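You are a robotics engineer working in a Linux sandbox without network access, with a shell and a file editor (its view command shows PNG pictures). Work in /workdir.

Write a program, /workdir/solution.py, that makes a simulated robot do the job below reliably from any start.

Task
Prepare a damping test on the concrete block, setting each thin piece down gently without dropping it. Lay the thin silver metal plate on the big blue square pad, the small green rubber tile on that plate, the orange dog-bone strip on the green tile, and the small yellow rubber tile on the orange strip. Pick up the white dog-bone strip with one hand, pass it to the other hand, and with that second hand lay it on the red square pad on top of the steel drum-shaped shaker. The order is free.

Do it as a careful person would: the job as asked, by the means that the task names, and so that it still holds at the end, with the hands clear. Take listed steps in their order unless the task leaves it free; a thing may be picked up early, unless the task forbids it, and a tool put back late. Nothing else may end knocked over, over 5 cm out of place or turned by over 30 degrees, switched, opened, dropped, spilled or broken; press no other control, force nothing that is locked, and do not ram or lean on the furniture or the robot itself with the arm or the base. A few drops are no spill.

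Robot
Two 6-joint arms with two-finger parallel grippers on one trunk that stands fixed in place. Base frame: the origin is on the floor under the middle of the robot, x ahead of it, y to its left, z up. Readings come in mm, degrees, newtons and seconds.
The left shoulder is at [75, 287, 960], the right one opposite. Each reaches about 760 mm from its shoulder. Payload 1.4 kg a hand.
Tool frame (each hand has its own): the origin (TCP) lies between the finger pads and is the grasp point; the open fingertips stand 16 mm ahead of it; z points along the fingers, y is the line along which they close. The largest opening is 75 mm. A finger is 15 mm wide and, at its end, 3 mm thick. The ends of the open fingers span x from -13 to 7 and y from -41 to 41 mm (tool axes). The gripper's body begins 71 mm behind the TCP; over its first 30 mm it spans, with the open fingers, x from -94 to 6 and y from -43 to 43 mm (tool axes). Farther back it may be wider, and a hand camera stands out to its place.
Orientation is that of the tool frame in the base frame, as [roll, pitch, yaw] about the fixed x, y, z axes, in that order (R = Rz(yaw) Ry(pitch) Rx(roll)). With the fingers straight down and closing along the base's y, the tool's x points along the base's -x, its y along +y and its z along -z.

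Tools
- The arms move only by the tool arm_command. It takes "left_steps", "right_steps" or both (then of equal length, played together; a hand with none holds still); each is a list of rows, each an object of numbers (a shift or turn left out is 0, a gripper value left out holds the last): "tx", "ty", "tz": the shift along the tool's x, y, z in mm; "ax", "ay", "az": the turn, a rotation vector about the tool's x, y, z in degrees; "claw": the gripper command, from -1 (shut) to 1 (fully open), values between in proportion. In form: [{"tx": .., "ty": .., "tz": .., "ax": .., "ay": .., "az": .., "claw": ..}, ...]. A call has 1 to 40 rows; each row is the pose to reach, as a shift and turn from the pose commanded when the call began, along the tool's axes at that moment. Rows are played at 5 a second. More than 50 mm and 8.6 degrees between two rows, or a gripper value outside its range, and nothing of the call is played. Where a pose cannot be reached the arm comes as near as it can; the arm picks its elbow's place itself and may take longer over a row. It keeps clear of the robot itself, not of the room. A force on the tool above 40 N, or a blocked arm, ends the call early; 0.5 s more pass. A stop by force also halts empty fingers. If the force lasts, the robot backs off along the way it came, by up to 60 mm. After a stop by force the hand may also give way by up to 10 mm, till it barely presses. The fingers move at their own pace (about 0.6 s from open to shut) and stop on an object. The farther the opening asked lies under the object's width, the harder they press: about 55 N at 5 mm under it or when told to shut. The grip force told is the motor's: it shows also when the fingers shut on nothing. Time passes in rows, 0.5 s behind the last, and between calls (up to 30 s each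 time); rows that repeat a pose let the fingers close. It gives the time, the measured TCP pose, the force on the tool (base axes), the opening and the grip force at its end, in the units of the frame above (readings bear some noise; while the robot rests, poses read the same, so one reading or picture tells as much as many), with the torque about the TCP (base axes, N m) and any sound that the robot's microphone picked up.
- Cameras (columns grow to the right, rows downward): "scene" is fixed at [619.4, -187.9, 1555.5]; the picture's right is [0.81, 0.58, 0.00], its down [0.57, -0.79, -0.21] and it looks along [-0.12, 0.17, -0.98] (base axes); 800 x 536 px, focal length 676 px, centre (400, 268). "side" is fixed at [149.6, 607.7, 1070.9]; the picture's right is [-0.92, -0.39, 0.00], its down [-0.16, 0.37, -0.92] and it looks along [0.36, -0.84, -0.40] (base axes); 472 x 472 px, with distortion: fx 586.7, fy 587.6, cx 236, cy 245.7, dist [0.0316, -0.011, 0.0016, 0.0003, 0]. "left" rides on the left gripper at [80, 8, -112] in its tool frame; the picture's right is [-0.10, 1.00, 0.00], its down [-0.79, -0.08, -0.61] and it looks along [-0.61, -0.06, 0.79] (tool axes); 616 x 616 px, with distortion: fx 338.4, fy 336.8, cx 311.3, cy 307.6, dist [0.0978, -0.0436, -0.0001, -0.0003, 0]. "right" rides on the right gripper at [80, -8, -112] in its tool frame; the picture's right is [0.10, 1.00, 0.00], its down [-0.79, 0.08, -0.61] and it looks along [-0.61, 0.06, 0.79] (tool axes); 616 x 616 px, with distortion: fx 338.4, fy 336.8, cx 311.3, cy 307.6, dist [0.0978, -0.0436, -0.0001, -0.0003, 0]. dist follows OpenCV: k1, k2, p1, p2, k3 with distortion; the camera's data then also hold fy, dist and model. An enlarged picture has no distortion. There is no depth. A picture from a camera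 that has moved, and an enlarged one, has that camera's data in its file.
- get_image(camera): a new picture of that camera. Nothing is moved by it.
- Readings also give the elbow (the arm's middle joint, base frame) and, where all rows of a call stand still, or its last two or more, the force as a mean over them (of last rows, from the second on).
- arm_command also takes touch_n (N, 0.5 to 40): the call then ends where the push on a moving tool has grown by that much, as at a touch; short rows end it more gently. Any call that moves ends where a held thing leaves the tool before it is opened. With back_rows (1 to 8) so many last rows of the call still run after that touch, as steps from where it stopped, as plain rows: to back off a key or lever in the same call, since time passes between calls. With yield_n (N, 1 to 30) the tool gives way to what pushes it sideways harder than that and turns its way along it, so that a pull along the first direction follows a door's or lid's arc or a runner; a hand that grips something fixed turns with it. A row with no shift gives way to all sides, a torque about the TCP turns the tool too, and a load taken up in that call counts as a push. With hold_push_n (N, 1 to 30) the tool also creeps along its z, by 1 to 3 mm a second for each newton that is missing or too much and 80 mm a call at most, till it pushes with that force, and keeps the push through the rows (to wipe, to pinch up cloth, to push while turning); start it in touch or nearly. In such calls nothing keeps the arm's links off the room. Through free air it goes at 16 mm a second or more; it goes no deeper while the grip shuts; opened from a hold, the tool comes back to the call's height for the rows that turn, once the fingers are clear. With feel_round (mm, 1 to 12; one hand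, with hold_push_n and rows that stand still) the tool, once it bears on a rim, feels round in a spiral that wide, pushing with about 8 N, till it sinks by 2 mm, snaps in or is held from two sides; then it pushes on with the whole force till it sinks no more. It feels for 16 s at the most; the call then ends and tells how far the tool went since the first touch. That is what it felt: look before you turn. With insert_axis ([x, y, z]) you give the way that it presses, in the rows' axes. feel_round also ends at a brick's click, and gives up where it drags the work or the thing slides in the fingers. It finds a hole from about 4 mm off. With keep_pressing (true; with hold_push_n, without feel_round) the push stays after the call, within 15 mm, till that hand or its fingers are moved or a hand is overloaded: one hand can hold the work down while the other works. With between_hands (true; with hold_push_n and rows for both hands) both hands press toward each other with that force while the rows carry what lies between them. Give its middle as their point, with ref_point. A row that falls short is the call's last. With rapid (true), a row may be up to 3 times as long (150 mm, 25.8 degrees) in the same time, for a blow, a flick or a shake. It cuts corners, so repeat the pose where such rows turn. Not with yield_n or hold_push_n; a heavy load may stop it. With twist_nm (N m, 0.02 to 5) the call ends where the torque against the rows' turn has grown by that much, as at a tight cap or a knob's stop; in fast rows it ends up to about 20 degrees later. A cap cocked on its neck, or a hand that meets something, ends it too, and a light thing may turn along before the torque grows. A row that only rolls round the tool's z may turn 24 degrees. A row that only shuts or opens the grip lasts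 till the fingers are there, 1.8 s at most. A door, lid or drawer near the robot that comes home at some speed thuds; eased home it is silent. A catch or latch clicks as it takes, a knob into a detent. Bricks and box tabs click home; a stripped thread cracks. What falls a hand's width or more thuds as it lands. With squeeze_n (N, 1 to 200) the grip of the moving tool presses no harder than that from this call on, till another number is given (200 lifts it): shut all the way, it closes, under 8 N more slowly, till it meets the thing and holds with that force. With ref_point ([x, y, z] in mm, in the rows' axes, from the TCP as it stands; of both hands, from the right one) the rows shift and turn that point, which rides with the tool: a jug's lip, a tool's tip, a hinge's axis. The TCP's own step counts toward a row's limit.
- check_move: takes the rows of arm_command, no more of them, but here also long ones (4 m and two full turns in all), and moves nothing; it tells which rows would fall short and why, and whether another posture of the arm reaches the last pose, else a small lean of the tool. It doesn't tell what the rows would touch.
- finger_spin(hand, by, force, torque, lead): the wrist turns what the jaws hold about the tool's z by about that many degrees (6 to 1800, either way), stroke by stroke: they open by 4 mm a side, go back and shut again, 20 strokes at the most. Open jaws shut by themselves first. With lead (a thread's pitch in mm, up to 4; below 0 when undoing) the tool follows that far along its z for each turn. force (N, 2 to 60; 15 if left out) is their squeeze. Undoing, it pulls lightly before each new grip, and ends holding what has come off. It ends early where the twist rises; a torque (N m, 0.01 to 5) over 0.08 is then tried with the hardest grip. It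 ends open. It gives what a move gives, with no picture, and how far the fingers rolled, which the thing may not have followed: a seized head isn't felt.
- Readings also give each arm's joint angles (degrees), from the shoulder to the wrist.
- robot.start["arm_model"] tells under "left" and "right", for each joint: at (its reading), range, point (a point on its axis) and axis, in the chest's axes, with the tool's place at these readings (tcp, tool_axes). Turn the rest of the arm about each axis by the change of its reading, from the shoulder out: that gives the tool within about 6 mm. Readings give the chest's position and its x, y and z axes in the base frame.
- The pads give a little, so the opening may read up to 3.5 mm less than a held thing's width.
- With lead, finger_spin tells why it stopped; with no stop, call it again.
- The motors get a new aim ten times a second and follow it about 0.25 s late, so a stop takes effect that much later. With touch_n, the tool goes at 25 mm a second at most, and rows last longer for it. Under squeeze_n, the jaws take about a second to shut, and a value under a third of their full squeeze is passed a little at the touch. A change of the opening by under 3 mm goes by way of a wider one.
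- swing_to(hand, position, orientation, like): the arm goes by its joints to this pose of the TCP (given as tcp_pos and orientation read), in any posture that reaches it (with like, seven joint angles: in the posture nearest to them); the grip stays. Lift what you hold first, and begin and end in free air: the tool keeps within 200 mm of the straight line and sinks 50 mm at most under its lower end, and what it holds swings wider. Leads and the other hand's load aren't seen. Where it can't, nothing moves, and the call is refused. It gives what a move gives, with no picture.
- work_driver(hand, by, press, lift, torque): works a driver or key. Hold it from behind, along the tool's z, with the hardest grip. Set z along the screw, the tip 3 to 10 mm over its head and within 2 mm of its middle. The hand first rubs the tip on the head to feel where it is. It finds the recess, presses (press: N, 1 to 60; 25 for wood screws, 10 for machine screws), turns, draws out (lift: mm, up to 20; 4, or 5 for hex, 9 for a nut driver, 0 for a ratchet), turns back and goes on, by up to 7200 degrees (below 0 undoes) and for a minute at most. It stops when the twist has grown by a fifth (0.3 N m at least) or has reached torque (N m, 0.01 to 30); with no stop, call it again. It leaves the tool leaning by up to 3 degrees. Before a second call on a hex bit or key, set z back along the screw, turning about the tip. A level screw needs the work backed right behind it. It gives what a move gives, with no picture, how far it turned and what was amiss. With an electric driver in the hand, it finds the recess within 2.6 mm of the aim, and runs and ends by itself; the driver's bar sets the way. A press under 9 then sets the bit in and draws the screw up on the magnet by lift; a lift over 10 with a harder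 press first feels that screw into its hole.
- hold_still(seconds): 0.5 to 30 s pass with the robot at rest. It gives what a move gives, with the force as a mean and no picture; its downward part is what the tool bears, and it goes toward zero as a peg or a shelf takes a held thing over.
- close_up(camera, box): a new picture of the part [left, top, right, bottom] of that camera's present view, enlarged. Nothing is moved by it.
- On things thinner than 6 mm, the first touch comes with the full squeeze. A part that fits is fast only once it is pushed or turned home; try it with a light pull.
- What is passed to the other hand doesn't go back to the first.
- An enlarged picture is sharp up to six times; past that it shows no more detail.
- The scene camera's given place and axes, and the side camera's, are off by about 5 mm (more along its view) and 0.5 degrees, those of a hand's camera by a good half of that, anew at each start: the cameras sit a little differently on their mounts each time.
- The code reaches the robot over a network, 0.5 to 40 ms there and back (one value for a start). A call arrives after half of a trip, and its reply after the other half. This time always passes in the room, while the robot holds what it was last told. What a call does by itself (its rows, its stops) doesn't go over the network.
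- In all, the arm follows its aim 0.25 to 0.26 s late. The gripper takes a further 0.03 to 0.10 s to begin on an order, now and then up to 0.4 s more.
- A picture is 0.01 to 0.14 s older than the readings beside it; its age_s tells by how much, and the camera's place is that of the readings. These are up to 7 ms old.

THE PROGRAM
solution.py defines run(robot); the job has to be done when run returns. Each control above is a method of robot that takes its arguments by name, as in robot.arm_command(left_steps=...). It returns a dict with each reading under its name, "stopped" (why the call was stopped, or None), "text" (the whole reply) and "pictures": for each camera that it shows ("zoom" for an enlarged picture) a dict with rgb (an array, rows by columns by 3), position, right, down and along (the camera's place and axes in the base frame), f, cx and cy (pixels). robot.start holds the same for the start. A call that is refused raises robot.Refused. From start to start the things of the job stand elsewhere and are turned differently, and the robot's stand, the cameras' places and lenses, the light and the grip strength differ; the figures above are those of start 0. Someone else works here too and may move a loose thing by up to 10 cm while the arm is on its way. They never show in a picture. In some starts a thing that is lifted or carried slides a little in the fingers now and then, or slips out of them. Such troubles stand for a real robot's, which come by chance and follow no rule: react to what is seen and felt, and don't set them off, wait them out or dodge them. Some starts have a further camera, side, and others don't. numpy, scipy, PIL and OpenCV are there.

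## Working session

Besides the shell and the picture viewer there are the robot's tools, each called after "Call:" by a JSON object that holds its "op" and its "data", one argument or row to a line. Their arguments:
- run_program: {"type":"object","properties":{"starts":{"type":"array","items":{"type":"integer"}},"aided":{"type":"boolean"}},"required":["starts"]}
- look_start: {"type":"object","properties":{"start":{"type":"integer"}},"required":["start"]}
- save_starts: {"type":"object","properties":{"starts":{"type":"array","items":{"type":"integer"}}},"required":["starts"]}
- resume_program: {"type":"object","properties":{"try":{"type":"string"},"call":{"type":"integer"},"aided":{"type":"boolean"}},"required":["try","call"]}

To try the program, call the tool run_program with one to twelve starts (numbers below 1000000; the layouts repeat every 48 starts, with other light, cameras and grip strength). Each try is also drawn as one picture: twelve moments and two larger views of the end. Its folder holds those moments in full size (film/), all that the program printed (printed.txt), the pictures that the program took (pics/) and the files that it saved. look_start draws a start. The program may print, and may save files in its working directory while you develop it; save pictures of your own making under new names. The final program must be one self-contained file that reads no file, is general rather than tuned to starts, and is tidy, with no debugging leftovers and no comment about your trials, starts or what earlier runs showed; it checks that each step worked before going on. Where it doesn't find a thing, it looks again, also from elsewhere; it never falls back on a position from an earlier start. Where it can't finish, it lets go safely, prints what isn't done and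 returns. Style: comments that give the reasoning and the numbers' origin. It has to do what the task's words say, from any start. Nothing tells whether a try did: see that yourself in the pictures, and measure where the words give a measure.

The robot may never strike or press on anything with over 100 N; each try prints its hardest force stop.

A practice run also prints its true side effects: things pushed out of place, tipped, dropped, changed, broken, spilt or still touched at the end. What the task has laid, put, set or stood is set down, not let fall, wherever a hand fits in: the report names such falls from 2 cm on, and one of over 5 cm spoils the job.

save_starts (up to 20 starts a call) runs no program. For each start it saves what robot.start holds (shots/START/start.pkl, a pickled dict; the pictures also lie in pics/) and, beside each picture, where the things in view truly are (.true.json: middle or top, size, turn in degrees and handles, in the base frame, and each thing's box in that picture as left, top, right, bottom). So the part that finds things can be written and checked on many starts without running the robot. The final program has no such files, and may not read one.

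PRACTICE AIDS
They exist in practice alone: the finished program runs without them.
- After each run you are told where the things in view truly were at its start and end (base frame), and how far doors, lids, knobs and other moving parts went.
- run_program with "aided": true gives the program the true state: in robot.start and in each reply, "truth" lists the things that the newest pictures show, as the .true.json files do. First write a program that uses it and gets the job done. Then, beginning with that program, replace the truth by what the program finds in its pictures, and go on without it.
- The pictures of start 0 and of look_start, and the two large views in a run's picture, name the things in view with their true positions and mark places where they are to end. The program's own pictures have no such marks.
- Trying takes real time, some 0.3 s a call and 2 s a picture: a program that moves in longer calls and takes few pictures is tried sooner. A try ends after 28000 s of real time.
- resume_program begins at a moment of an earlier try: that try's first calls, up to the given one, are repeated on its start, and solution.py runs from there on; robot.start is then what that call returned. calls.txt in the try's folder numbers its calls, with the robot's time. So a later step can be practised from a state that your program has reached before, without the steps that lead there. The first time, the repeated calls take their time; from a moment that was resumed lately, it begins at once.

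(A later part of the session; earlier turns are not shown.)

Call:
{"op": "run_program", "data": {
  "starts": [25,28,29,30,31,32,33,34,35,36,37,38]
}}

```text
start 25: the program ran to its end; ended at 269 s after 139 calls; force stops 0; side effects: none; picture: runs/015_start25/film.png
truly, at the start (base frame, mm): shim middle [362.0, -210.0, 551.0], turned 143.0 degrees; impact pad middle [359.0, 74.0, 560.0], turned -169.0 degrees; rubber sample middle [351.0, 155.0, 558.0], turned 6.0 degrees; tensile coupon middle [518.0, 78.0, 553.0], turned 172.0 degrees; tensile coupon middle [591.0, 139.0, 553.0], turned -180.0 degrees; impact pad middle [570.0, -120.0, 896.0], turned -90.0 degrees; rubber sample middle [435.0, 25.0, 580.0], turned -90.0 degrees; specimen shaker table middle [573.0, -124.0, 868.0], slid to -0.0 (shut -5.0, open 5.0)
truly, at the end (base frame, mm): shim middle [361.0, 77.0, 571.0], turned -131.0 degrees; impact pad middle [359.0, 74.0, 560.0], turned -169.0 degrees; rubber sample middle [363.0, 75.0, 580.0], turned 49.0 degrees; tensile coupon middle [365.0, 74.0, 591.0], turned 126.0 degrees; tensile coupon middle [575.0, -120.0, 909.0], turned 8.0 degrees; impact pad middle [570.0, -120.0, 896.0], turned -90.0 degrees; rubber sample middle [366.0, 73.0, 602.0], turned -153.0 degrees; right wing middle [678.0, 519.0, 979.0], turned to 0.0 degrees (shut -5.0, open 5.0); sweep controller power switch middle [352.0, -456.0, 616.0], turned to -0.0 degrees (shut 0.0, open 44.0); specimen shaker table middle [573.0, -124.0, 868.0], slid to -0.1 (shut -5.0, open 5.0); sweep controller level dial middle [357.0, -530.0, 619.0], turned to 0.0 degrees (shut 0.0, open 100.0); sweep controller start button middle [362.0, -604.0, 617.0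], slid to -0.0 (shut 0.0, open 3.0)
truly, parts that move: specimen shaker table slides from -5 (shut) to 5 (open) mm: -0 at the start, -0.3 to -0 on the way, -0.1 at the end; sweep controller power switch turns from 0 (shut) to 44 (open) degrees: -0 at the start, -0 to -0 on the way, -0 at the end; sweep controller level dial turns from 0 (shut) to 100 (open) degrees: 0 at the start, 0 to 0 on the way, 0 at the end; sweep controller start button slides from 0 (shut) to 3 (open) mm: -0 at the start, -0 to -0 on the way, -0 at the end; grey cooling blower speed dial turns from 0 (shut) to 100 (open) degrees: 0 at the start, 0 to 0 on the way, 0 at the end; right wing turns from -5 (shut) to 5 (open) degrees: 0 at the start, 0 to 0 on the way, 0 at the end
Done: the stack stands on the blue pad and the white strip lies on the red pad.
calls 139 looks 51 cpu 71

start 28: the program ran to its end; ended at 267 s after 143 calls; force stops 0; side effects: none; picture: runs/015_start28/film.png
truly, at the start (base frame, mm): shim middle [442.0, -244.0, 551.0], turned 55.0 degrees; impact pad middle [400.0, -130.0, 560.0], turned -104.0 degrees; rubber sample middle [426.0, 60.0, 558.0], turned 29.0 degrees; tensile coupon middle [608.0, 31.0, 553.0], turned 174.0 degrees; tensile coupon middle [626.0, 108.0, 553.0], turned 180.0 degrees; impact pad middle [620.0, -170.0, 896.0], turned -90.0 degrees; rubber sample middle [485.0, -25.0, 580.0], turned -90.0 degrees; specimen shaker table middle [623.0, -174.0, 868.0], slid to -0.0 (shut -5.0, open 5.0)
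truly, at the end (base frame, mm): shim middle [402.0, -130.0, 571.0], turned 19.0 degrees; impact pad middle [400.0, -130.0, 560.0], turned -104.0 degrees; rubber sample middle [405.0, -129.0, 580.0], turned 30.0 degrees; tensile coupon middle [405.0, -131.0, 591.0], turned 130.0 degrees; tensile coupon middle [623.0, -170.0, 909.0], turned 9.0 degrees; impact pad middle [620.0, -170.0, 896.0], turned -90.0 degrees; rubber sample middle [407.0, -133.0, 602.0], turned -140.0 degrees; specimen shaker table middle [623.0, -174.0, 868.0], slid to -0.0 (shut -5.0, open 5.0); right wing middle [728.0, 468.0, 979.0], turned to 0.0 degrees (shut -5.0, open 5.0); sweep controller power switch middle [402.0, -506.0, 616.0], turned to -0.0 degrees (shut 0.0, open 44.0); sweep controller level dial middle [407.0, -580.0, 619.0], turned to 0.0 degrees (shut 0.0, open 100.0)
truly, parts that move: specimen shaker table slides from -5 (shut) to 5 (open) mm: -0 at the start, -0.4 to -0 on the way, -0 at the end; sweep controller power switch turns from 0 (shut) to 44 (open) degrees: -0 at the start, -0 to -0 on the way, -0 at the end; sweep controller level dial turns from 0 (shut) to 100 (open) degrees: 0 at the start, 0 to 0 on the way, 0 at the end; grey cooling blower speed dial turns from 0 (shut) to 100 (open) degrees: 0 at the start, 0 to 0 on the way, 0 at the end; right wing turns from -5 (shut) to 5 (open) degrees: 0 at the start, 0 to 0 on the way, 0 at the end; aircraft propeller turns from 0 (shut) to 360 (open) degrees: -0 at the start, -0 to -0 on the way, -0 at the end
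Done: the stack stands on the blue pad and the white strip lies on the red pad.
calls 143 looks 49 cpu 62

start 29: the program ran to its end; ended at 295 s after 155 calls; force stops 0; side effects: none; picture: runs/015_start29/film.png
truly, at the start (base frame, mm): shim middle [418.0, -100.0, 551.0], turned 121.0 degrees; impact pad middle [410.0, 15.0, 560.0], turned -90.0 degrees; rubber sample middle [395.0, 153.0, 558.0], turned 161.0 degrees; tensile coupon middle [556.0, 78.0, 553.0], turned -175.0 degrees; tensile coupon middle [529.0, 142.0, 553.0], turned -162.0 degrees; impact pad middle [620.0, -120.0, 896.0], turned -90.0 degrees; rubber sample middle [485.0, 25.0, 580.0], turned -90.0 degrees; specimen shaker table middle [623.0, -124.0, 868.0], slid to -0.0 (shut -5.0, open 5.0)
truly, at the end (base frame, mm): shim middle [409.0, 15.0, 571.0], turned 41.0 degrees; impact pad middle [409.0, 16.0, 560.0], turned -90.0 degrees; rubber sample middle [411.0, 15.0, 580.0], turned -130.0 degrees; tensile coupon middle [411.0, 15.0, 591.0], turned 140.0 degrees; tensile coupon middle [622.0, -119.0, 909.0], turned 10.0 degrees; impact pad middle [620.0, -120.0, 896.0], turned -90.0 degrees; rubber sample middle [413.0, 14.0, 602.0], turned -39.0 degrees; sweep controller power switch middle [402.0, -456.0, 616.0], turned to -0.0 degrees (shut 0.0, open 44.0); sweep controller level dial middle [407.0, -530.0, 619.0], turned to 0.0 degrees (shut 0.0, open 100.0); right wing middle [728.0, 518.0, 979.0], turned to 0.0 degrees (shut -5.0, open 5.0); specimen shaker table middle [623.0, -124.0, 868.0], slid to -0.0 (shut -5.0, open 5.0); sweep controller start button middle [412.0, -604.0, 617.0], slid to -0.0 (shut 0.0, open 3.0)
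truly, parts that move: specimen shaker table slides from -5 (shut) to 5 (open) mm: -0 at the start, -0.1 to -0 on the way, -0 at the end; sweep controller power switch turns from 0 (shut) to 44 (open) degrees: -0 at the start, -0 to -0 on the way, -0 at the end; sweep controller level dial turns from 0 (shut) to 100 (open) degrees: 0 at the start, 0 to 0 on the way, 0 at the end; sweep controller start button slides from 0 (shut) to 3 (open) mm: -0 at the start, -0 to -0 on the way, -0 at the end; grey cooling blower speed dial turns from 0 (shut) to 100 (open) degrees: 0 at the start, 0 to 0 on the way, 0 at the end; right wing turns from -5 (shut) to 5 (open) degrees: 0 at the start, 0 to 0 on the way, 0 at the end
Done: the stack stands on the blue pad and the white strip lies on the red pad.
calls 155 looks 51 cpu 65

start 30: the program ran to its end; ended at 269 s after 141 calls; force stops 0; side effects: none; picture: runs/015_start30/film.png
truly, at the start (base frame, mm): shim middle [359.0, -60.0, 551.0], turned 157.0 degrees; impact pad middle [351.0, 52.0, 560.0], turned -129.0 degrees; rubber sample middle [347.0, 189.0, 558.0], turned -160.0 degrees; tensile coupon middle [500.0, 135.0, 553.0], turned 0.0 degrees; tensile coupon middle [478.0, 198.0, 553.0], turned 157.0 degrees; impact pad middle [570.0, -70.0, 896.0], turned -90.0 degrees; rubber sample middle [435.0, 75.0, 580.0], turned -90.0 degrees; specimen shaker table middle [573.0, -74.0, 868.0], slid to -0.0 (shut -5.0, open 5.0)
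truly, at the end (base frame, mm): shim middle [355.0, 53.0, 571.0], turned -131.0 degrees; impact pad middle [351.0, 52.0, 560.0], turned -128.0 degrees; rubber sample middle [356.0, 54.0, 580.0], turned 140.0 degrees; tensile coupon middle [356.0, 54.0, 591.0], turned -40.0 degrees; tensile coupon middle [573.0, -70.0, 909.0], turned 9.0 degrees; impact pad middle [570.0, -70.0, 896.0], turned -90.0 degrees; rubber sample middle [358.0, 56.0, 602.0], turned -124.0 degrees; sweep controller power switch middle [352.0, -406.0, 616.0], turned to -0.0 degrees (shut 0.0, open 44.0); right wing middle [678.0, 569.0, 979.0], turned to 0.0 degrees (shut -5.0, open 5.0); sweep controller level dial middle [357.0, -480.0, 619.0], turned to 0.0 degrees (shut 0.0, open 100.0); sweep controller start button middle [362.0, -554.0, 617.0], slid to -0.0 (shut 0.0, open 3.0); specimen shaker table middle [573.0, -74.0, 868.0], slid to -0.1 (shut -5.0, open 5.0)
truly, parts that move: specimen shaker table slides from -5 (shut) to 5 (open) mm: -0 at the start, -0.3 to -0 on the way, -0.1 at the end; sweep controller power switch turns from 0 (shut) to 44 (open) degrees: -0 at the start, -0 to -0 on the way, -0 at the end; sweep controller level dial turns from 0 (shut) to 100 (open) degrees: 0 at the start, 0 to 0 on the way, 0 at the end; grey cooling blower speed dial turns from 0 (shut) to 100 (open) degrees: 0 at the start, 0 to 0 on the way, 0 at the end; right wing turns from -5 (shut) to 5 (open) degrees: 0 at the start, 0 to 0 on the way, 0 at the end; sweep controller start button slides from 0 (shut) to 3 (open) mm: -0 at the start, -0 to -0 on the way, -0 at the end
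Done: the stack stands on the blue pad and the white strip lies on the red pad.
calls 141 looks 50 cpu 67

start 31: the program ran to its end; ended at 384 s after 216 calls; force stops 0; side effects: none; picture: runs/015_start31/film.png
truly, at the start (base frame, mm): shim middle [588.0, -158.0, 551.0], turned -11.0 degrees; impact pad middle [491.0, -53.0, 560.0], turned -45.0 degrees; rubber sample middle [448.0, 3.0, 558.0], turned 43.0 degrees; tensile coupon middle [629.0, 198.0, 553.0], turned -118.0 degrees; tensile coupon middle [511.0, 107.0, 553.0], turned -34.0 degrees; impact pad middle [735.0, 0.0, 896.0], turned -45.0 degrees; rubber sample middle [537.0, 7.0, 580.0], turned -45.0 degrees; right wing middle [360.0, 528.0, 979.0], turned to 0.0 degrees (shut -5.0, open 5.0)
truly, at the end (base frame, mm): shim middle [495.0, -51.0, 571.0], turned 31.0 degrees; impact pad middle [492.0, -53.0, 560.0], turned -45.0 degrees; rubber sample middle [496.0, -51.0, 580.0], turned -59.0 degrees; tensile coupon middle [498.0, -52.0, 591.0], turned 141.0 degrees; tensile coupon middle [734.0, 1.0, 909.0], turned -169.0 degrees; impact pad middle [735.0, 0.0, 896.0], turned -45.0 degrees; rubber sample middle [498.0, -52.0, 602.0], turned -131.0 degrees; right wing middle [360.0, 528.0, 979.0], turned to 0.0 degrees (shut -5.0, open 5.0)
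truly, parts that move: right wing turns from -5 (shut) to 5 (open) degrees: 0 at the start, 0 to 0 on the way, 0 at the end; specimen shaker table slides from -5 (shut) to 5 (open) mm: -0 at the start, -0.1 to -0 on the way, -0 at the end; grey cooling blower speed dial turns from 0 (shut) to 100 (open) degrees: 0 at the start, 0 to 0 on the way, 0 at the end; sweep controller power switch turns from 0 (shut) to 44 (open) degrees: -0 at the start, -0 to -0 on the way, -0 at the end; right aileron turns from -20 (shut) to 20 (open) degrees: -0 at the start, -0 to -0 on the way, -0 at the end; sweep controller level dial turns from 0 (shut) to 100 (open) degrees: 0 at the start, 0 to 0 on the way, 0 at the end
Setback: the fingers shut to 0 mm on the plate piece.
Setback: the fingers shut to 0 mm on the plate piece.
Setback: the yellow piece is not to be seen in its place.
Setback: the yellow piece is not to be seen in its place.
Setback: the yellow piece is not to be seen in its place.
Setback: the yellow piece is not to be seen in its place.
Done: the stack stands on the blue pad and the white strip lies on the red pad.
calls 216 looks 76 cpu 87

start 32: the program ran to its end; ended at 284 s after 148 calls; force stops 0; side effects: none; picture: runs/015_start32/film.png
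truly, at the start (base frame, mm): shim middle [412.0, -147.0, 551.0], turned -40.0 degrees; impact pad middle [402.0, -29.0, 560.0], turned 156.0 degrees; rubber sample middle [394.0, 154.0, 558.0], turned 169.0 degrees; tensile coupon middle [554.0, 74.0, 553.0], turned 9.0 degrees; tensile coupon middle [518.0, 132.0, 553.0], turned -1.0 degrees; impact pad middle [620.0, -120.0, 896.0], turned -90.0 degrees; rubber sample middle [485.0, 25.0, 580.0], turned -90.0 degrees; specimen shaker table middle [623.0, -124.0, 868.0], slid to -0.0 (shut -5.0, open 5.0)
truly, at the end (base frame, mm): shim middle [405.0, -27.0, 571.0], turned -130.0 degrees; impact pad middle [402.0, -29.0, 560.0], turned 156.0 degrees; rubber sample middle [408.0, -30.0, 580.0], turned -129.0 degrees; tensile coupon middle [410.0, -31.0, 591.0], turned -39.0 degrees; tensile coupon middle [625.0, -119.0, 909.0], turned -171.0 degrees; impact pad middle [620.0, -120.0, 896.0], turned -90.0 degrees; rubber sample middle [409.0, -32.0, 602.0], turned -131.0 degrees; sweep controller power switch middle [402.0, -456.0, 616.0], turned to -0.0 degrees (shut 0.0, open 44.0); sweep controller level dial middle [407.0, -530.0, 619.0], turned to 0.0 degrees (shut 0.0, open 100.0); right wing middle [728.0, 519.0, 979.0], turned to 0.0 degrees (shut -5.0, open 5.0); specimen shaker table middle [623.0, -124.0, 868.0], slid to -0.0 (shut -5.0, open 5.0); sweep controller start button middle [412.0, -604.0, 617.0], slid to -0.0 (shut 0.0, open 3.0)
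truly, parts that move: specimen shaker table slides from -5 (shut) to 5 (open) mm: -0 at the start, -0.1 to -0 on the way, -0 at the end; sweep controller power switch turns from 0 (shut) to 44 (open) degrees: -0 at the start, -0 to -0 on the way, -0 at the end; sweep controller level dial turns from 0 (shut) to 100 (open) degrees: 0 at the start, 0 to 0 on the way, 0 at the end; sweep controller start button slides from 0 (shut) to 3 (open) mm: -0 at the start, -0 to -0 on the way, -0 at the end; grey cooling blower speed dial turns from 0 (shut) to 100 (open) degrees: 0 at the start, 0 to 0 on the way, 0 at the end; right wing turns from -5 (shut) to 5 (open) degrees: 0 at the start, 0 to 0 on the way, 0 at the end
Done: the stack stands on the blue pad and the white strip lies on the red pad.
calls 148 looks 51 cpu 65

start 33: the program ran to its end; ended at 281 s after 147 calls; force stops 0; side effects: none; picture: runs/015_start33/film.png
truly, at the start (base frame, mm): shim middle [454.0, -203.0, 551.0], turned -162.0 degrees; impact pad middle [430.0, -79.0, 560.0], turned 158.0 degrees; rubber sample middle [421.0, 17.0, 558.0], turned 90.0 degrees; tensile coupon middle [514.0, 121.0, 553.0], turned -95.0 degrees; tensile coupon middle [655.0, 144.0, 553.0], turned 172.0 degrees; impact pad middle [620.0, -120.0, 896.0], turned -90.0 degrees; rubber sample middle [485.0, 25.0, 580.0], turned -90.0 degrees; specimen shaker table middle [623.0, -124.0, 868.0], slid to -0.0 (shut -5.0, open 5.0)
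truly, at the end (base frame, mm): shim middle [430.0, -78.0, 571.0], turned -150.0 degrees; impact pad middle [430.0, -78.0, 560.0], turned 158.0 degrees; rubber sample middle [430.0, -80.0, 580.0], turned 140.0 degrees; tensile coupon middle [433.0, -82.0, 591.0], turned -40.0 degrees; tensile coupon middle [625.0, -119.0, 909.0], turned 9.0 degrees; impact pad middle [620.0, -120.0, 896.0], turned -90.0 degrees; rubber sample middle [435.0, -84.0, 602.0], turned -131.0 degrees; sweep controller power switch middle [402.0, -456.0, 616.0], turned to -0.0 degrees (shut 0.0, open 44.0); sweep controller level dial middle [407.0, -530.0, 619.0], turned to 0.0 degrees (shut 0.0, open 100.0); right wing middle [728.0, 519.0, 979.0], turned to 0.0 degrees (shut -5.0, open 5.0); specimen shaker table middle [623.0, -124.0, 868.0], slid to -0.0 (shut -5.0, open 5.0); sweep controller start button middle [412.0, -604.0, 617.0], slid to -0.0 (shut 0.0, open 3.0)
truly, parts that move: specimen shaker table slides from -5 (shut) to 5 (open) mm: -0 at the start, -0.3 to -0 on the way, -0 at the end; sweep controller power switch turns from 0 (shut) to 44 (open) degrees: -0 at the start, -0 to -0 on the way, -0 at the end; sweep controller level dial turns from 0 (shut) to 100 (open) degrees: 0 at the start, 0 to 0 on the way, 0 at the end; sweep controller start button slides from 0 (shut) to 3 (open) mm: -0 at the start, -0 to -0 on the way, -0 at the end; grey cooling blower speed dial turns from 0 (shut) to 100 (open) degrees: 0 at the start, 0 to 0 on the way, 0 at the end; right wing turns from -5 (shut) to 5 (open) degrees: 0 at the start, 0 to 0 on the way, 0 at the end
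Done: the stack stands on the blue pad and the white strip lies on the red pad.
calls 147 looks 49 cpu 66

start 34: the program ran to its end; ended at 673 s after 403 calls; force stops 21, the hardest at 42 N; side effects: coupon is still touched; picture: runs/015_start34/film.png
truly, at the start (base frame, mm): shim middle [391.0, -154.0, 551.0], turned -141.0 degrees; impact pad middle [395.0, 0.0, 560.0], turned -91.0 degrees; rubber sample middle [442.0, 135.0, 558.0], turned -154.0 degrees; tensile coupon middle [644.0, 125.0, 553.0], turned -88.0 degrees; tensile coupon middle [550.0, 145.0, 553.0], turned 0.0 degrees; impact pad middle [620.0, -120.0, 896.0], turned -90.0 degrees; rubber sample middle [485.0, 25.0, 580.0], turned -90.0 degrees; specimen shaker table middle [623.0, -124.0, 868.0], slid to -0.0 (shut -5.0, open 5.0)
truly, at the end (base frame, mm): shim middle [400.0, -1.0, 571.0], turned -140.0 degrees; impact pad middle [396.0, -1.0, 560.0], turned -91.0 degrees; rubber sample middle [410.0, -9.0, 580.0], turned 142.0 degrees; tensile coupon middle [428.0, 109.0, 564.0], turned -29.0 degrees; tensile coupon middle [623.0, -119.0, 909.0], turned -170.0 degrees; impact pad middle [620.0, -120.0, 896.0], turned -90.0 degrees; rubber sample middle [485.0, 25.0, 580.0], turned -90.0 degrees; sweep controller power switch middle [402.0, -456.0, 616.0], turned to -0.0 degrees (shut 0.0, open 44.0); sweep controller level dial middle [407.0, -530.0, 619.0], turned to 0.0 degrees (shut 0.0, open 100.0); specimen shaker table middle [623.0, -124.0, 868.0], slid to -0.1 (shut -5.0, open 5.0); sweep controller start button middle [412.0, -604.0, 617.0], slid to -0.0 (shut 0.0, open 3.0); grey cooling blower speed dial middle [777.0, -65.0, 590.0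], turned to 0.0 degrees (shut 0.0, open 100.0)
truly, parts that move: specimen shaker table slides from -5 (shut) to 5 (open) mm: -0 at the start, -0.1 to -0 on the way, -0.1 at the end; sweep controller power switch turns from 0 (shut) to 44 (open) degrees: -0 at the start, -0 to -0 on the way, -0 at the end; sweep controller level dial turns from 0 (shut) to 100 (open) degrees: 0 at the start, 0 to 0 on the way, 0 at the end; grey cooling blower speed dial turns from 0 (shut) to 100 (open) degrees: 0 at the start, 0 to 0 on the way, 0 at the end; right wing turns from -5 (shut) to 5 (open) degrees: 0 at the start, 0 to 0 on the way, 0 at the end; sweep controller start button slides from 0 (shut) to 3 (open) mm: -0 at the start, -0 to -0 on the way, -0 at the end
ft hand): the force on the tool passed its limit at 41 N (the readings are from after the stop); the commanded pose is now the measured one.
Setback: the left arm was stopped: stopped in row 5 (left hand): the force on the tool passed its limit at 40 N (the readings are from after the stop); the commanded pose is now the measured one.
Setback: the left arm was stopped: stopped in row 5 (left hand): the force on the tool passed its limit at 40 N (the readings are from after the stop); the commanded pose is now the measured one.
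Setback: the left arm was stopped: stopped in row 20 (left hand): the force on the tool passed its limit at 40 N (the readings are from after the stop); the commanded pose is now the measured one.
Setback: the left arm was stopped: stopped in row 6 (left hand): the force on the tool passed its limit at 42 N (the readings are from after the stop); the commanded pose is now the measured one.
Setback: the left arm was stopped: stopped in row 3 (left hand): the force on the tool passed its limit at 40 N (the readings are from after the stop); the commanded pose is now the measured one.
Setback: the left arm was stopped: stopped in row 5 (left hand): the force on the tool passed its limit at 40 N (the readings are from after the stop); the commanded pose is now the measured one.
Setback: the left arm was stopped: stopped in row 3 (left hand): the force on the tool passed its limit at 40 N (the readings are from after the stop); the commanded pose is now the measured one.
Setback: the left arm was stopped: stopped in row 4 (left hand): the force on the tool passed its limit at 41 N (the readings are from after the stop); the commanded pose is now the measured one.
Setback: the left arm was stopped: stopped in row 6 (left hand): the force on the tool passed its limit at 40 N (the readings are from after the stop); the commanded pose is now the measured one.
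Setback: the left arm was stopped: stopped in row 4 (left hand): the force on the tool passed its limit at 40 N (the readings are from after the stop); the commanded pose is now the measured one.
Setback: the left arm was stopped: stopped in row 5 (left hand): the force on the tool passed its limit at 40 N (the readings are from after the stop); the commanded pose is now the measured one.
Not done: the green piece does not lie on the plate one.
Not done: the orange piece does not lie on the green one.
Not done: the yellow piece does not lie on the orange one.
calls 403 looks 131 cpu 132

start 35: the program ran to its end; ended at 296 s after 157 calls; force stops 0; side effects: none; picture: runs/015_start35/film.png
truly, at the start (base frame, mm): shim middle [425.0, -175.0, 551.0], turned 87.0 degrees; impact pad middle [400.0, -15.0, 560.0], turned -106.0 degrees; rubber sample middle [451.0, 128.0, 558.0], turned 97.0 degrees; tensile coupon middle [550.0, 85.0, 553.0], turned 0.0 degrees; tensile coupon middle [660.0, 144.0, 553.0], turned 6.0 degrees; impact pad middle [620.0, -120.0, 896.0], turned -90.0 degrees; rubber sample middle [485.0, 25.0, 580.0], turned -90.0 degrees; specimen shaker table middle [623.0, -124.0, 868.0], slid to -0.0 (shut -5.0, open 5.0)
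truly, at the end (base frame, mm): shim middle [402.0, -14.0, 571.0], turned -131.0 degrees; impact pad middle [400.0, -15.0, 560.0], turned -106.0 degrees; rubber sample middle [402.0, -13.0, 580.0], turned 50.0 degrees; tensile coupon middle [404.0, -13.0, 591.0], turned -40.0 degrees; tensile coupon middle [624.0, -120.0, 909.0], turned -171.0 degrees; impact pad middle [620.0, -120.0, 896.0], turned -90.0 degrees; rubber sample middle [405.0, -15.0, 602.0], turned -131.0 degrees; sweep controller power switch middle [402.0, -456.0, 616.0], turned to -0.0 degrees (shut 0.0, open 44.0); sweep controller level dial middle [407.0, -530.0, 619.0], turned to 0.0 degrees (shut 0.0, open 100.0); right wing middle [728.0, 519.0, 979.0], turned to 0.0 degrees (shut -5.0, open 5.0); specimen shaker table middle [623.0, -124.0, 868.0], slid to -0.1 (shut -5.0, open 5.0); sweep controller start button middle [412.0, -604.0, 617.0], slid to -0.0 (shut 0.0, open 3.0)
truly, parts that move: specimen shaker table slides from -5 (shut) to 5 (open) mm: -0 at the start, -0.1 to -0 on the way, -0.1 at the end; sweep controller power switch turns from 0 (shut) to 44 (open) degrees: -0 at the start, -0 to -0 on the way, -0 at the end; sweep controller level dial turns from 0 (shut) to 100 (open) degrees: 0 at the start, 0 to 0 on the way, 0 at the end; sweep controller start button slides from 0 (shut) to 3 (open) mm: -0 at the start, -0 to -0 on the way, -0 at the end; grey cooling blower speed dial turns from 0 (shut) to 100 (open) degrees: 0 at the start, 0 to 0 on the way, 0 at the end; right aileron turns from -20 (shut) to 20 (open) degrees: -0 at the start, -0 to -0 on the way, -0 at the end; right wing turns from -5 (shut) to 5 (open) degrees: 0 at the start, 0 to 0 on the way, 0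 at the end
Done: the stack stands on the blue pad and the white strip lies on the red pad.
calls 157 looks 53 cpu 71

start 36: the program ran to its end; ended at 304 s after 160 calls; force stops 0; side effects: none; picture: runs/015_start36/film.png
truly, at the start (base frame, mm): shim middle [390.0, -172.0, 551.0], turned -1.0 degrees; impact pad middle [428.0, -93.0, 560.0], turned -2.0 degrees; rubber sample middle [437.0, 146.0, 558.0], turned -97.0 degrees; tensile coupon middle [515.0, 74.0, 553.0], turned 22.0 degrees; tensile coupon middle [596.0, 148.0, 553.0], turned -169.0 degrees; impact pad middle [620.0, -120.0, 896.0], turned -90.0 degrees; rubber sample middle [485.0, 25.0, 580.0], turned -90.0 degrees; specimen shaker table middle [623.0, -124.0, 868.0], slid to -0.0 (shut -5.0, open 5.0)
truly, at the end (base frame, mm): shim middle [429.0, -92.0, 571.0], turned 90.0 degrees; impact pad middle [428.0, -93.0, 560.0], turned -2.0 degrees; rubber sample middle [430.0, -92.0, 580.0], turned -39.0 degrees; tensile coupon middle [430.0, -91.0, 591.0], turned 40.0 degrees; tensile coupon middle [623.0, -120.0, 909.0], turned 10.0 degrees; impact pad middle [620.0, -120.0, 896.0], turned -90.0 degrees; rubber sample middle [429.0, -92.0, 602.0], turned -50.0 degrees; sweep controller power switch middle [402.0, -456.0, 616.0], turned to -0.0 degrees (shut 0.0, open 44.0); sweep controller level dial middle [407.0, -530.0, 619.0], turned to 0.0 degrees (shut 0.0, open 100.0); right wing middle [728.0, 518.0, 979.0], turned to 0.0 degrees (shut -5.0, open 5.0); specimen shaker table middle [623.0, -124.0, 868.0], slid to -0.0 (shut -5.0, open 5.0); sweep controller start button middle [412.0, -604.0, 617.0], slid to -0.0 (shut 0.0, open 3.0)
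truly, parts that move: specimen shaker table slides from -5 (shut) to 5 (open) mm: -0 at the start, -0.2 to -0 on the way, -0 at the end; sweep controller power switch turns from 0 (shut) to 44 (open) degrees: -0 at the start, -0 to -0 on the way, -0 at the end; sweep controller level dial turns from 0 (shut) to 100 (open) degrees: 0 at the start, 0 to 0 on the way, 0 at the end; sweep controller start button slides from 0 (shut) to 3 (open) mm: -0 at the start, -0 to -0 on the way, -0 at the end; grey cooling blower speed dial turns from 0 (shut) to 100 (open) degrees: 0 at the start, 0 to 0 on the way, 0 at the end; right wing turns from -5 (shut) to 5 (open) degrees: 0 at the start, 0 to 0 on the way, 0 at the end
Setback: the green piece is not to be seen in its place.
Done: the stack stands on the blue pad and the white strip lies on the red pad.
calls 160 looks 54 cpu 70

start 37: the program ran to its end; ended at 286 s after 151 calls; force stops 0; side effects: none; picture: runs/015_start37/film.png
truly, at the start (base frame, mm): shim middle [590.0, -229.0, 551.0], turned 16.0 degrees; impact pad middle [402.0, -42.0, 560.0], turned -52.0 degrees; rubber sample middle [327.0, 23.0, 558.0], turned 76.0 degrees; tensile coupon middle [535.0, 183.0, 553.0], turned -98.0 degrees; tensile coupon middle [398.0, 124.0, 553.0], turned -141.0 degrees; impact pad middle [665.0, 0.0, 896.0], turned -45.0 degrees; rubber sample middle [467.0, 7.0, 580.0], turned -45.0 degrees; right wing middle [289.0, 528.0, 979.0], turned to 0.0 degrees (shut -5.0, open 5.0)
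truly, at the end (base frame, mm): shim middle [402.0, -42.0, 571.0], turned 40.0 degrees; impact pad middle [403.0, -42.0, 560.0], turned -52.0 degrees; rubber sample middle [403.0, -43.0, 580.0], turned 130.0 degrees; tensile coupon middle [405.0, -43.0, 591.0], turned 130.0 degrees; tensile coupon middle [668.0, 2.0, 909.0], turned 30.0 degrees; impact pad middle [665.0, 0.0, 896.0], turned -45.0 degrees; rubber sample middle [406.0, -44.0, 602.0], turned -137.0 degrees; right wing middle [289.0, 528.0, 979.0], turned to 0.0 degrees (shut -5.0, open 5.0); right aileron middle [586.0, 419.0, 966.0], turned to -0.0 degrees (shut -20.0, open 20.0); specimen shaker table middle [670.0, 0.0, 868.0], slid to -0.0 (shut -5.0, open 5.0)
truly, parts that move: right wing turns from -5 (shut) to 5 (open) degrees: 0 at the start, 0 to 0 on the way, 0 at the end; specimen shaker table slides from -5 (shut) to 5 (open) mm: -0 at the start, -0.1 to -0 on the way, -0 at the end; sweep controller power switch turns from 0 (shut) to 44 (open) degrees: -0 at the start, -0 to -0 on the way, -0 at the end; right aileron turns from -20 (shut) to 20 (open) degrees: -0 at the start, -0 to -0 on the way, -0 at the end; sweep controller level dial turns from 0 (shut) to 100 (open) degrees: 0 at the start, 0 to 0 on the way, 0 at the end; sweep controller start button slides from 0 (shut) to 3 (open) mm: -0 at the start, -0 to -0 on the way, -0 at the end
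Done: the stack stands on the blue pad and the white strip lies on the red pad.
calls 151 looks 51 cpu 68

start 38: the program ran to its end; ended at 922 s after 335 calls; force stops 1, the hardest at 40 N; side effects: none; picture: runs/015_start38/film.png
truly, at the start (base frame, mm): shim middle [264.0, -368.0, 551.0], turned -166.0 degrees; impact pad middle [371.0, -279.0, 560.0], turned -135.0 degrees; rubber sample middle [454.0, -167.0, 558.0], turned 52.0 degrees; tensile coupon middle [549.0, -342.0, 553.0], turned -47.0 degrees; tensile coupon middle [529.0, -238.0, 553.0], turned -48.0 degrees; impact pad middle [424.0, -523.0, 896.0], turned -135.0 degrees; rubber sample middle [431.0, -325.0, 580.0], turned -135.0 degrees; specimen shaker table middle [424.0, -528.0, 868.0], slid to -0.0 (shut -5.0, open 5.0)
truly, at the end (base frame, mm): shim middle [372.0, -279.0, 571.0], turned -171.0 degrees; impact pad middle [371.0, -279.0, 560.0], turned -135.0 degrees; rubber sample middle [452.0, -167.0, 558.0], turned 47.0 degrees; tensile coupon middle [549.0, -342.0, 553.0], turned -47.0 degrees; tensile coupon middle [529.0, -238.0, 553.0], turned -48.0 degrees; impact pad middle [424.0, -523.0, 896.0], turned -135.0 degrees; rubber sample middle [431.0, -325.0, 580.0], turned -135.0 degrees; specimen shaker table middle [424.0, -528.0, 868.0], slid to -0.0 (shut -5.0, open 5.0); sweep controller power switch middle [32.0, -607.0, 616.0], turned to -0.0 degrees (shut 0.0, open 44.0); grey blower air hose middle [522.0, -655.0, 627.0]; grey cooling blower middle [636.0, -615.0, 595.0], turned -143.0 degrees; sweep controller level dial middle [-16.0, -663.0, 619.0], turned to 0.0 degrees (shut 0.0, open 100.0)
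truly, parts that move: specimen shaker table slides from -5 (shut) to 5 (open) mm: -0 at the start, -0 to -0 on the way, -0 at the end; sweep controller level dial turns from 0 (shut) to 100 (open) degrees: 0 at the start, 0 to 0 on the way, 0 at the end; sweep controller power switch turns from 0 (shut) to 44 (open) degrees: -0 at the start, -0 to -0 on the way, -0 at the end; sweep controller start button slides from 0 (shut) to 3 (open) mm: -0 at the start, -0 to -0 on the way, -0 at the end
Setback: the right arm was stopped: stopped in row 22 (right hand): the force on the tool passed its limit at 40 N (the readings are from after the stop); the commanded pose is now the measured one.
Setback: the white piece is not to be seen in its place.
Setback: the white piece is not to be seen in its place.
Setback: the white piece is not to be seen in its place.
Setback: the white piece is not to be seen in its place.
Setback: the white piece is not to be seen in its place.
Setback: the white piece is not to be seen in its place.
Setback: the white piece is not to be seen in its place.
Setback: the green piece was not found.
Setback: the green piece was not found.
Setback: the green piece was not found.
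Setback: the green piece was not found.
Setback: the green piece was not found.
Setback: the green piece was not found.
Setback: the green piece was not found.
Setback: the green piece was not found.
Setback: no hand can take the white piece.
Setback: the white piece is not to be seen in its place.
Setback: the white piece is not to be seen in its place.
Setback: the white piece is not to be seen in its place.
Setback: the white piece is not to be seen in its place.
Setback: the white piece is not to be seen in its place.
Setback: the white piece is not to be seen in its place.
Setback: no hand can take the white piece.
Setback: the green piece was not found.
Setback: row 6 steps farther than a row can; nothing moved.
Setback: row 5 steps farther than a row can; nothing moved.
Setback: row 5 steps farther than a row can; nothing moved.
Setback: row 5 steps farther than a row can; nothing moved.
Setback: row 5 steps farther than a row can; nothing moved.
Setback: row 5 steps farther than a row can; nothing moved.
Setback: row 5 steps farther than a row can; nothing moved.
Setback: row 5 steps farther than a row can; nothing moved.
Setback: row 5 steps farther than a row can; nothing moved.
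Setback: row 5 steps farther than a row can; nothing moved.
Setback: row 5 steps farther than a row can; nothing moved.
Setback: row 5 steps farther than a row can; nothing moved.
Setback: row 5 steps farther than a row can; nothing moved.
Not done: the white piece does not lie on the red one.
Not done: the green piece does not lie on the plate one.
Not done: the orange piece does not lie on the green one.
Not done: the yellow piece does not lie on the orange one.
calls 335 looks 135 cpu 317
```

```bash
cd /workdir && ls runs/015_start34 | head -20 | tr '\n' ' '; grep -n "==\|TROUBLE\|!!" runs/015_start34/trace.txt | cut -c1-150 | head -60
```

```text
calls.txt film film.png looks.pkl o000.jpg o001.jpg o002.jpg o003.jpg o004.jpg o005.jpg o006.jpg o007.jpg o008.jpg o009.jpg o010.jpg o011.jpg o012.jpg o013.jpg o014.jpg o015.jpg 4:[  2   1.6] == pick  white left {'heading': 0.0, 'along': -47.0, 'tilt': 40.0, 'lean': 0.0, 'skew': 0.0}
20:[ 15  37.9] == hand_over white left
39:[ 29  72.2] == lay white right
55:[ 43  95.9] == pick  plate right {'heading': 0.0, 'along': 0.0, 'tilt': 5.0, 'lean': 0.0, 'skew': 0.0}
68:[ 54 112.7] == lay plate right
83:[ 67 132.5] == pick  green left {'heading': 0.0, 'along': 0.0, 'tilt': 15.0, 'lean': 0.0, 'skew': 0.0}
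96:[ 77 152.8] == lay green left
112:[ 92 175.8] == pick  orange left {'heading': 180.0, 'along': -16.0, 'tilt': 35.0, 'lean': 16.0, 'skew': 0.0}
125:[104 197.9] == lay orange left
165:[145 260.2] == clear_away orange
166:[145 260.2] == pick  orange left {'heading': 180.0, 'along': -47.0, 'tilt': 15.0, 'lean': 0.0, 'skew': 0.0}
179:[159 279.9] == put_away orange left
219:[201 337.9]   !! arm_command stopped in row 2 (left hand): the force on the tool passed its limit at 40 N (the readings are from after the stop); 
220:[201 337.9] TROUBLE the left arm was stopped: stopped in row 2 (left hand): the force on the tool passed its limit at 40 N (the readings are from 
221:[201 337.9] TROUBLE the left arm was stopped: stopped in row 2 (left hand): the force on the tool passed its limit at 40 N (the readings are from 
225:[204 341.3] == put_away orange left
238:[215 364.7]   !! arm_command stopped in row 2 (left hand): the force on the tool passed its limit at 40 N (the readings are from after the stop); 
239:[215 364.7] TROUBLE the left arm was stopped: stopped in row 2 (left hand): the force on the tool passed its limit at 40 N (the readings are from 
243:[218 368.2] == put_away orange left
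256:[229 386.9]   !! arm_command stopped in row 2 (left hand): the force on the tool passed its limit at 40 N (the readings are from after the stop); 
257:[229 386.9] TROUBLE the left arm was stopped: stopped in row 2 (left hand): the force on the tool passed its limit at 40 N (the readings are from 
261:[232 390.3] == put_away orange left
273:[242 407.4]   !! arm_command stopped in row 10 (left hand): the force on the tool passed its limit at 40 N (the readings are from after the stop);
274:[242 407.4] TROUBLE the left arm was stopped: stopped in row 10 (left hand): the force on the tool passed its limit at 40 N (the readings are from
278:[245 410.8] == put_away orange left
288:[253 423.3]   !! arm_command stopped in row 6 (left hand): the force on the tool passed its limit at 40 N (the readings are from after the stop); 
289:[253 423.3] TROUBLE the left arm was stopped: stopped in row 6 (left hand): the force on the tool passed its limit at 40 N (the readings are from 
293:[256 426.7] == put_away orange left
304:[265 441.0]   !! arm_command stopped in row 5 (left hand): the force on the tool passed its limit at 41 N (the readings are from after the stop); 
305:[265 441.0] TROUBLE the left arm was stopped: stopped in row 5 (left hand): the force on the tool passed its limit at 41 N (the readings are from 
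309:[268 444.5] == put_away orange left
314:[271 449.6]   !! arm_command stopped in row 5 (left hand): the force on the tool passed its limit at 40 N (the readings are from after the stop); 
315:[271 449.6] TROUBLE the left arm was stopped: stopped in row 5 (left hand): the force on the tool passed its limit at 40 N (the readings are from 
318:[273 450.3] == put_away orange left
323:[276 455.4]   !! arm_command stopped in row 5 (left hand): the force on the tool passed its limit at 40 N (the readings are from after the stop); 
324:[276 455.4] TROUBLE the left arm was stopped: stopped in row 5 (left hand): the force on the tool passed its limit at 40 N (the readings are from 
327:[278 456.1] == put_away orange left
336:[285 467.0]   !! arm_command stopped in row 6 (left hand): the force on the tool passed its limit at 41 N (the readings are from after the stop); 
337:[285 467.0] TROUBLE the left arm was stopped: stopped in row 6 (left hand): the force on the tool passed its limit at 41 N (the readings are from 
341:[288 470.5] == put_away orange left
351:[296 483.5]   !! arm_command stopped in row 6 (left hand): the force on the tool passed its limit at 41 N (the readings are from after the stop); 
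352:[296 483.5] TROUBLE the left arm was stopped: stopped in row 6 (left hand): the force on the tool passed its limit at 41 N (the readings are from 
356:[299 487.2] == put_away orange left
365:[306 497.4]   !! arm_command stopped in row 5 (left hand): the force on the tool passed its limit at 40 N (the readings are from after the stop); 
366:[306 497.4] TROUBLE the left arm was stopped: stopped in row 5 (left hand): the force on the tool passed its limit at 40 N (the readings are from 
370:[309 500.9] == put_away orange left
379:[316 517.1]   !! arm_command stopped in row 5 (left hand): the force on the tool passed its limit at 40 N (the readings are from after the stop); 
380:[316 517.1] TROUBLE the left arm was stopped: stopped in row 5 (left hand): the force on the tool passed its limit at 40 N (the readings are from 
384:[319 520.5] == put_away orange left
389:[322 530.7]   !! arm_command stopped in row 20 (left hand): the force on the tool passed its limit at 40 N (the readings are from after the stop);
390:[322 530.7] TROUBLE the left arm was stopped: stopped in row 20 (left hand): the force on the tool passed its limit at 40 N (the readings are from
393:[324 531.4] == put_away orange left
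404:[333 546.0]   !! arm_command stopped in row 6 (left hand): the force on the tool passed its limit at 42 N (the readings are from after the stop); 
405:[333 546.0] TROUBLE the left arm was stopped: stopped in row 6 (left hand): the force on the tool passed its limit at 42 N (the readings are from 
409:[336 549.5] == put_away orange left
416:[341 562.6]   !! arm_command stopped in row 3 (left hand): the force on the tool passed its limit at 40 N (the readings are from after the stop); 
417:[341 562.6] TROUBLE the left arm was stopped: stopped in row 3 (left hand): the force on the tool passed its limit at 40 N (the readings are from 
419:[341 562.6] == finish 
422:[344 566.0] == put_away orange left
431:[351 579.5]   !! arm_command stopped in row 5 (left hand): the force on the tool passed its limit at 40 N (the readings are from after the stop); 
```

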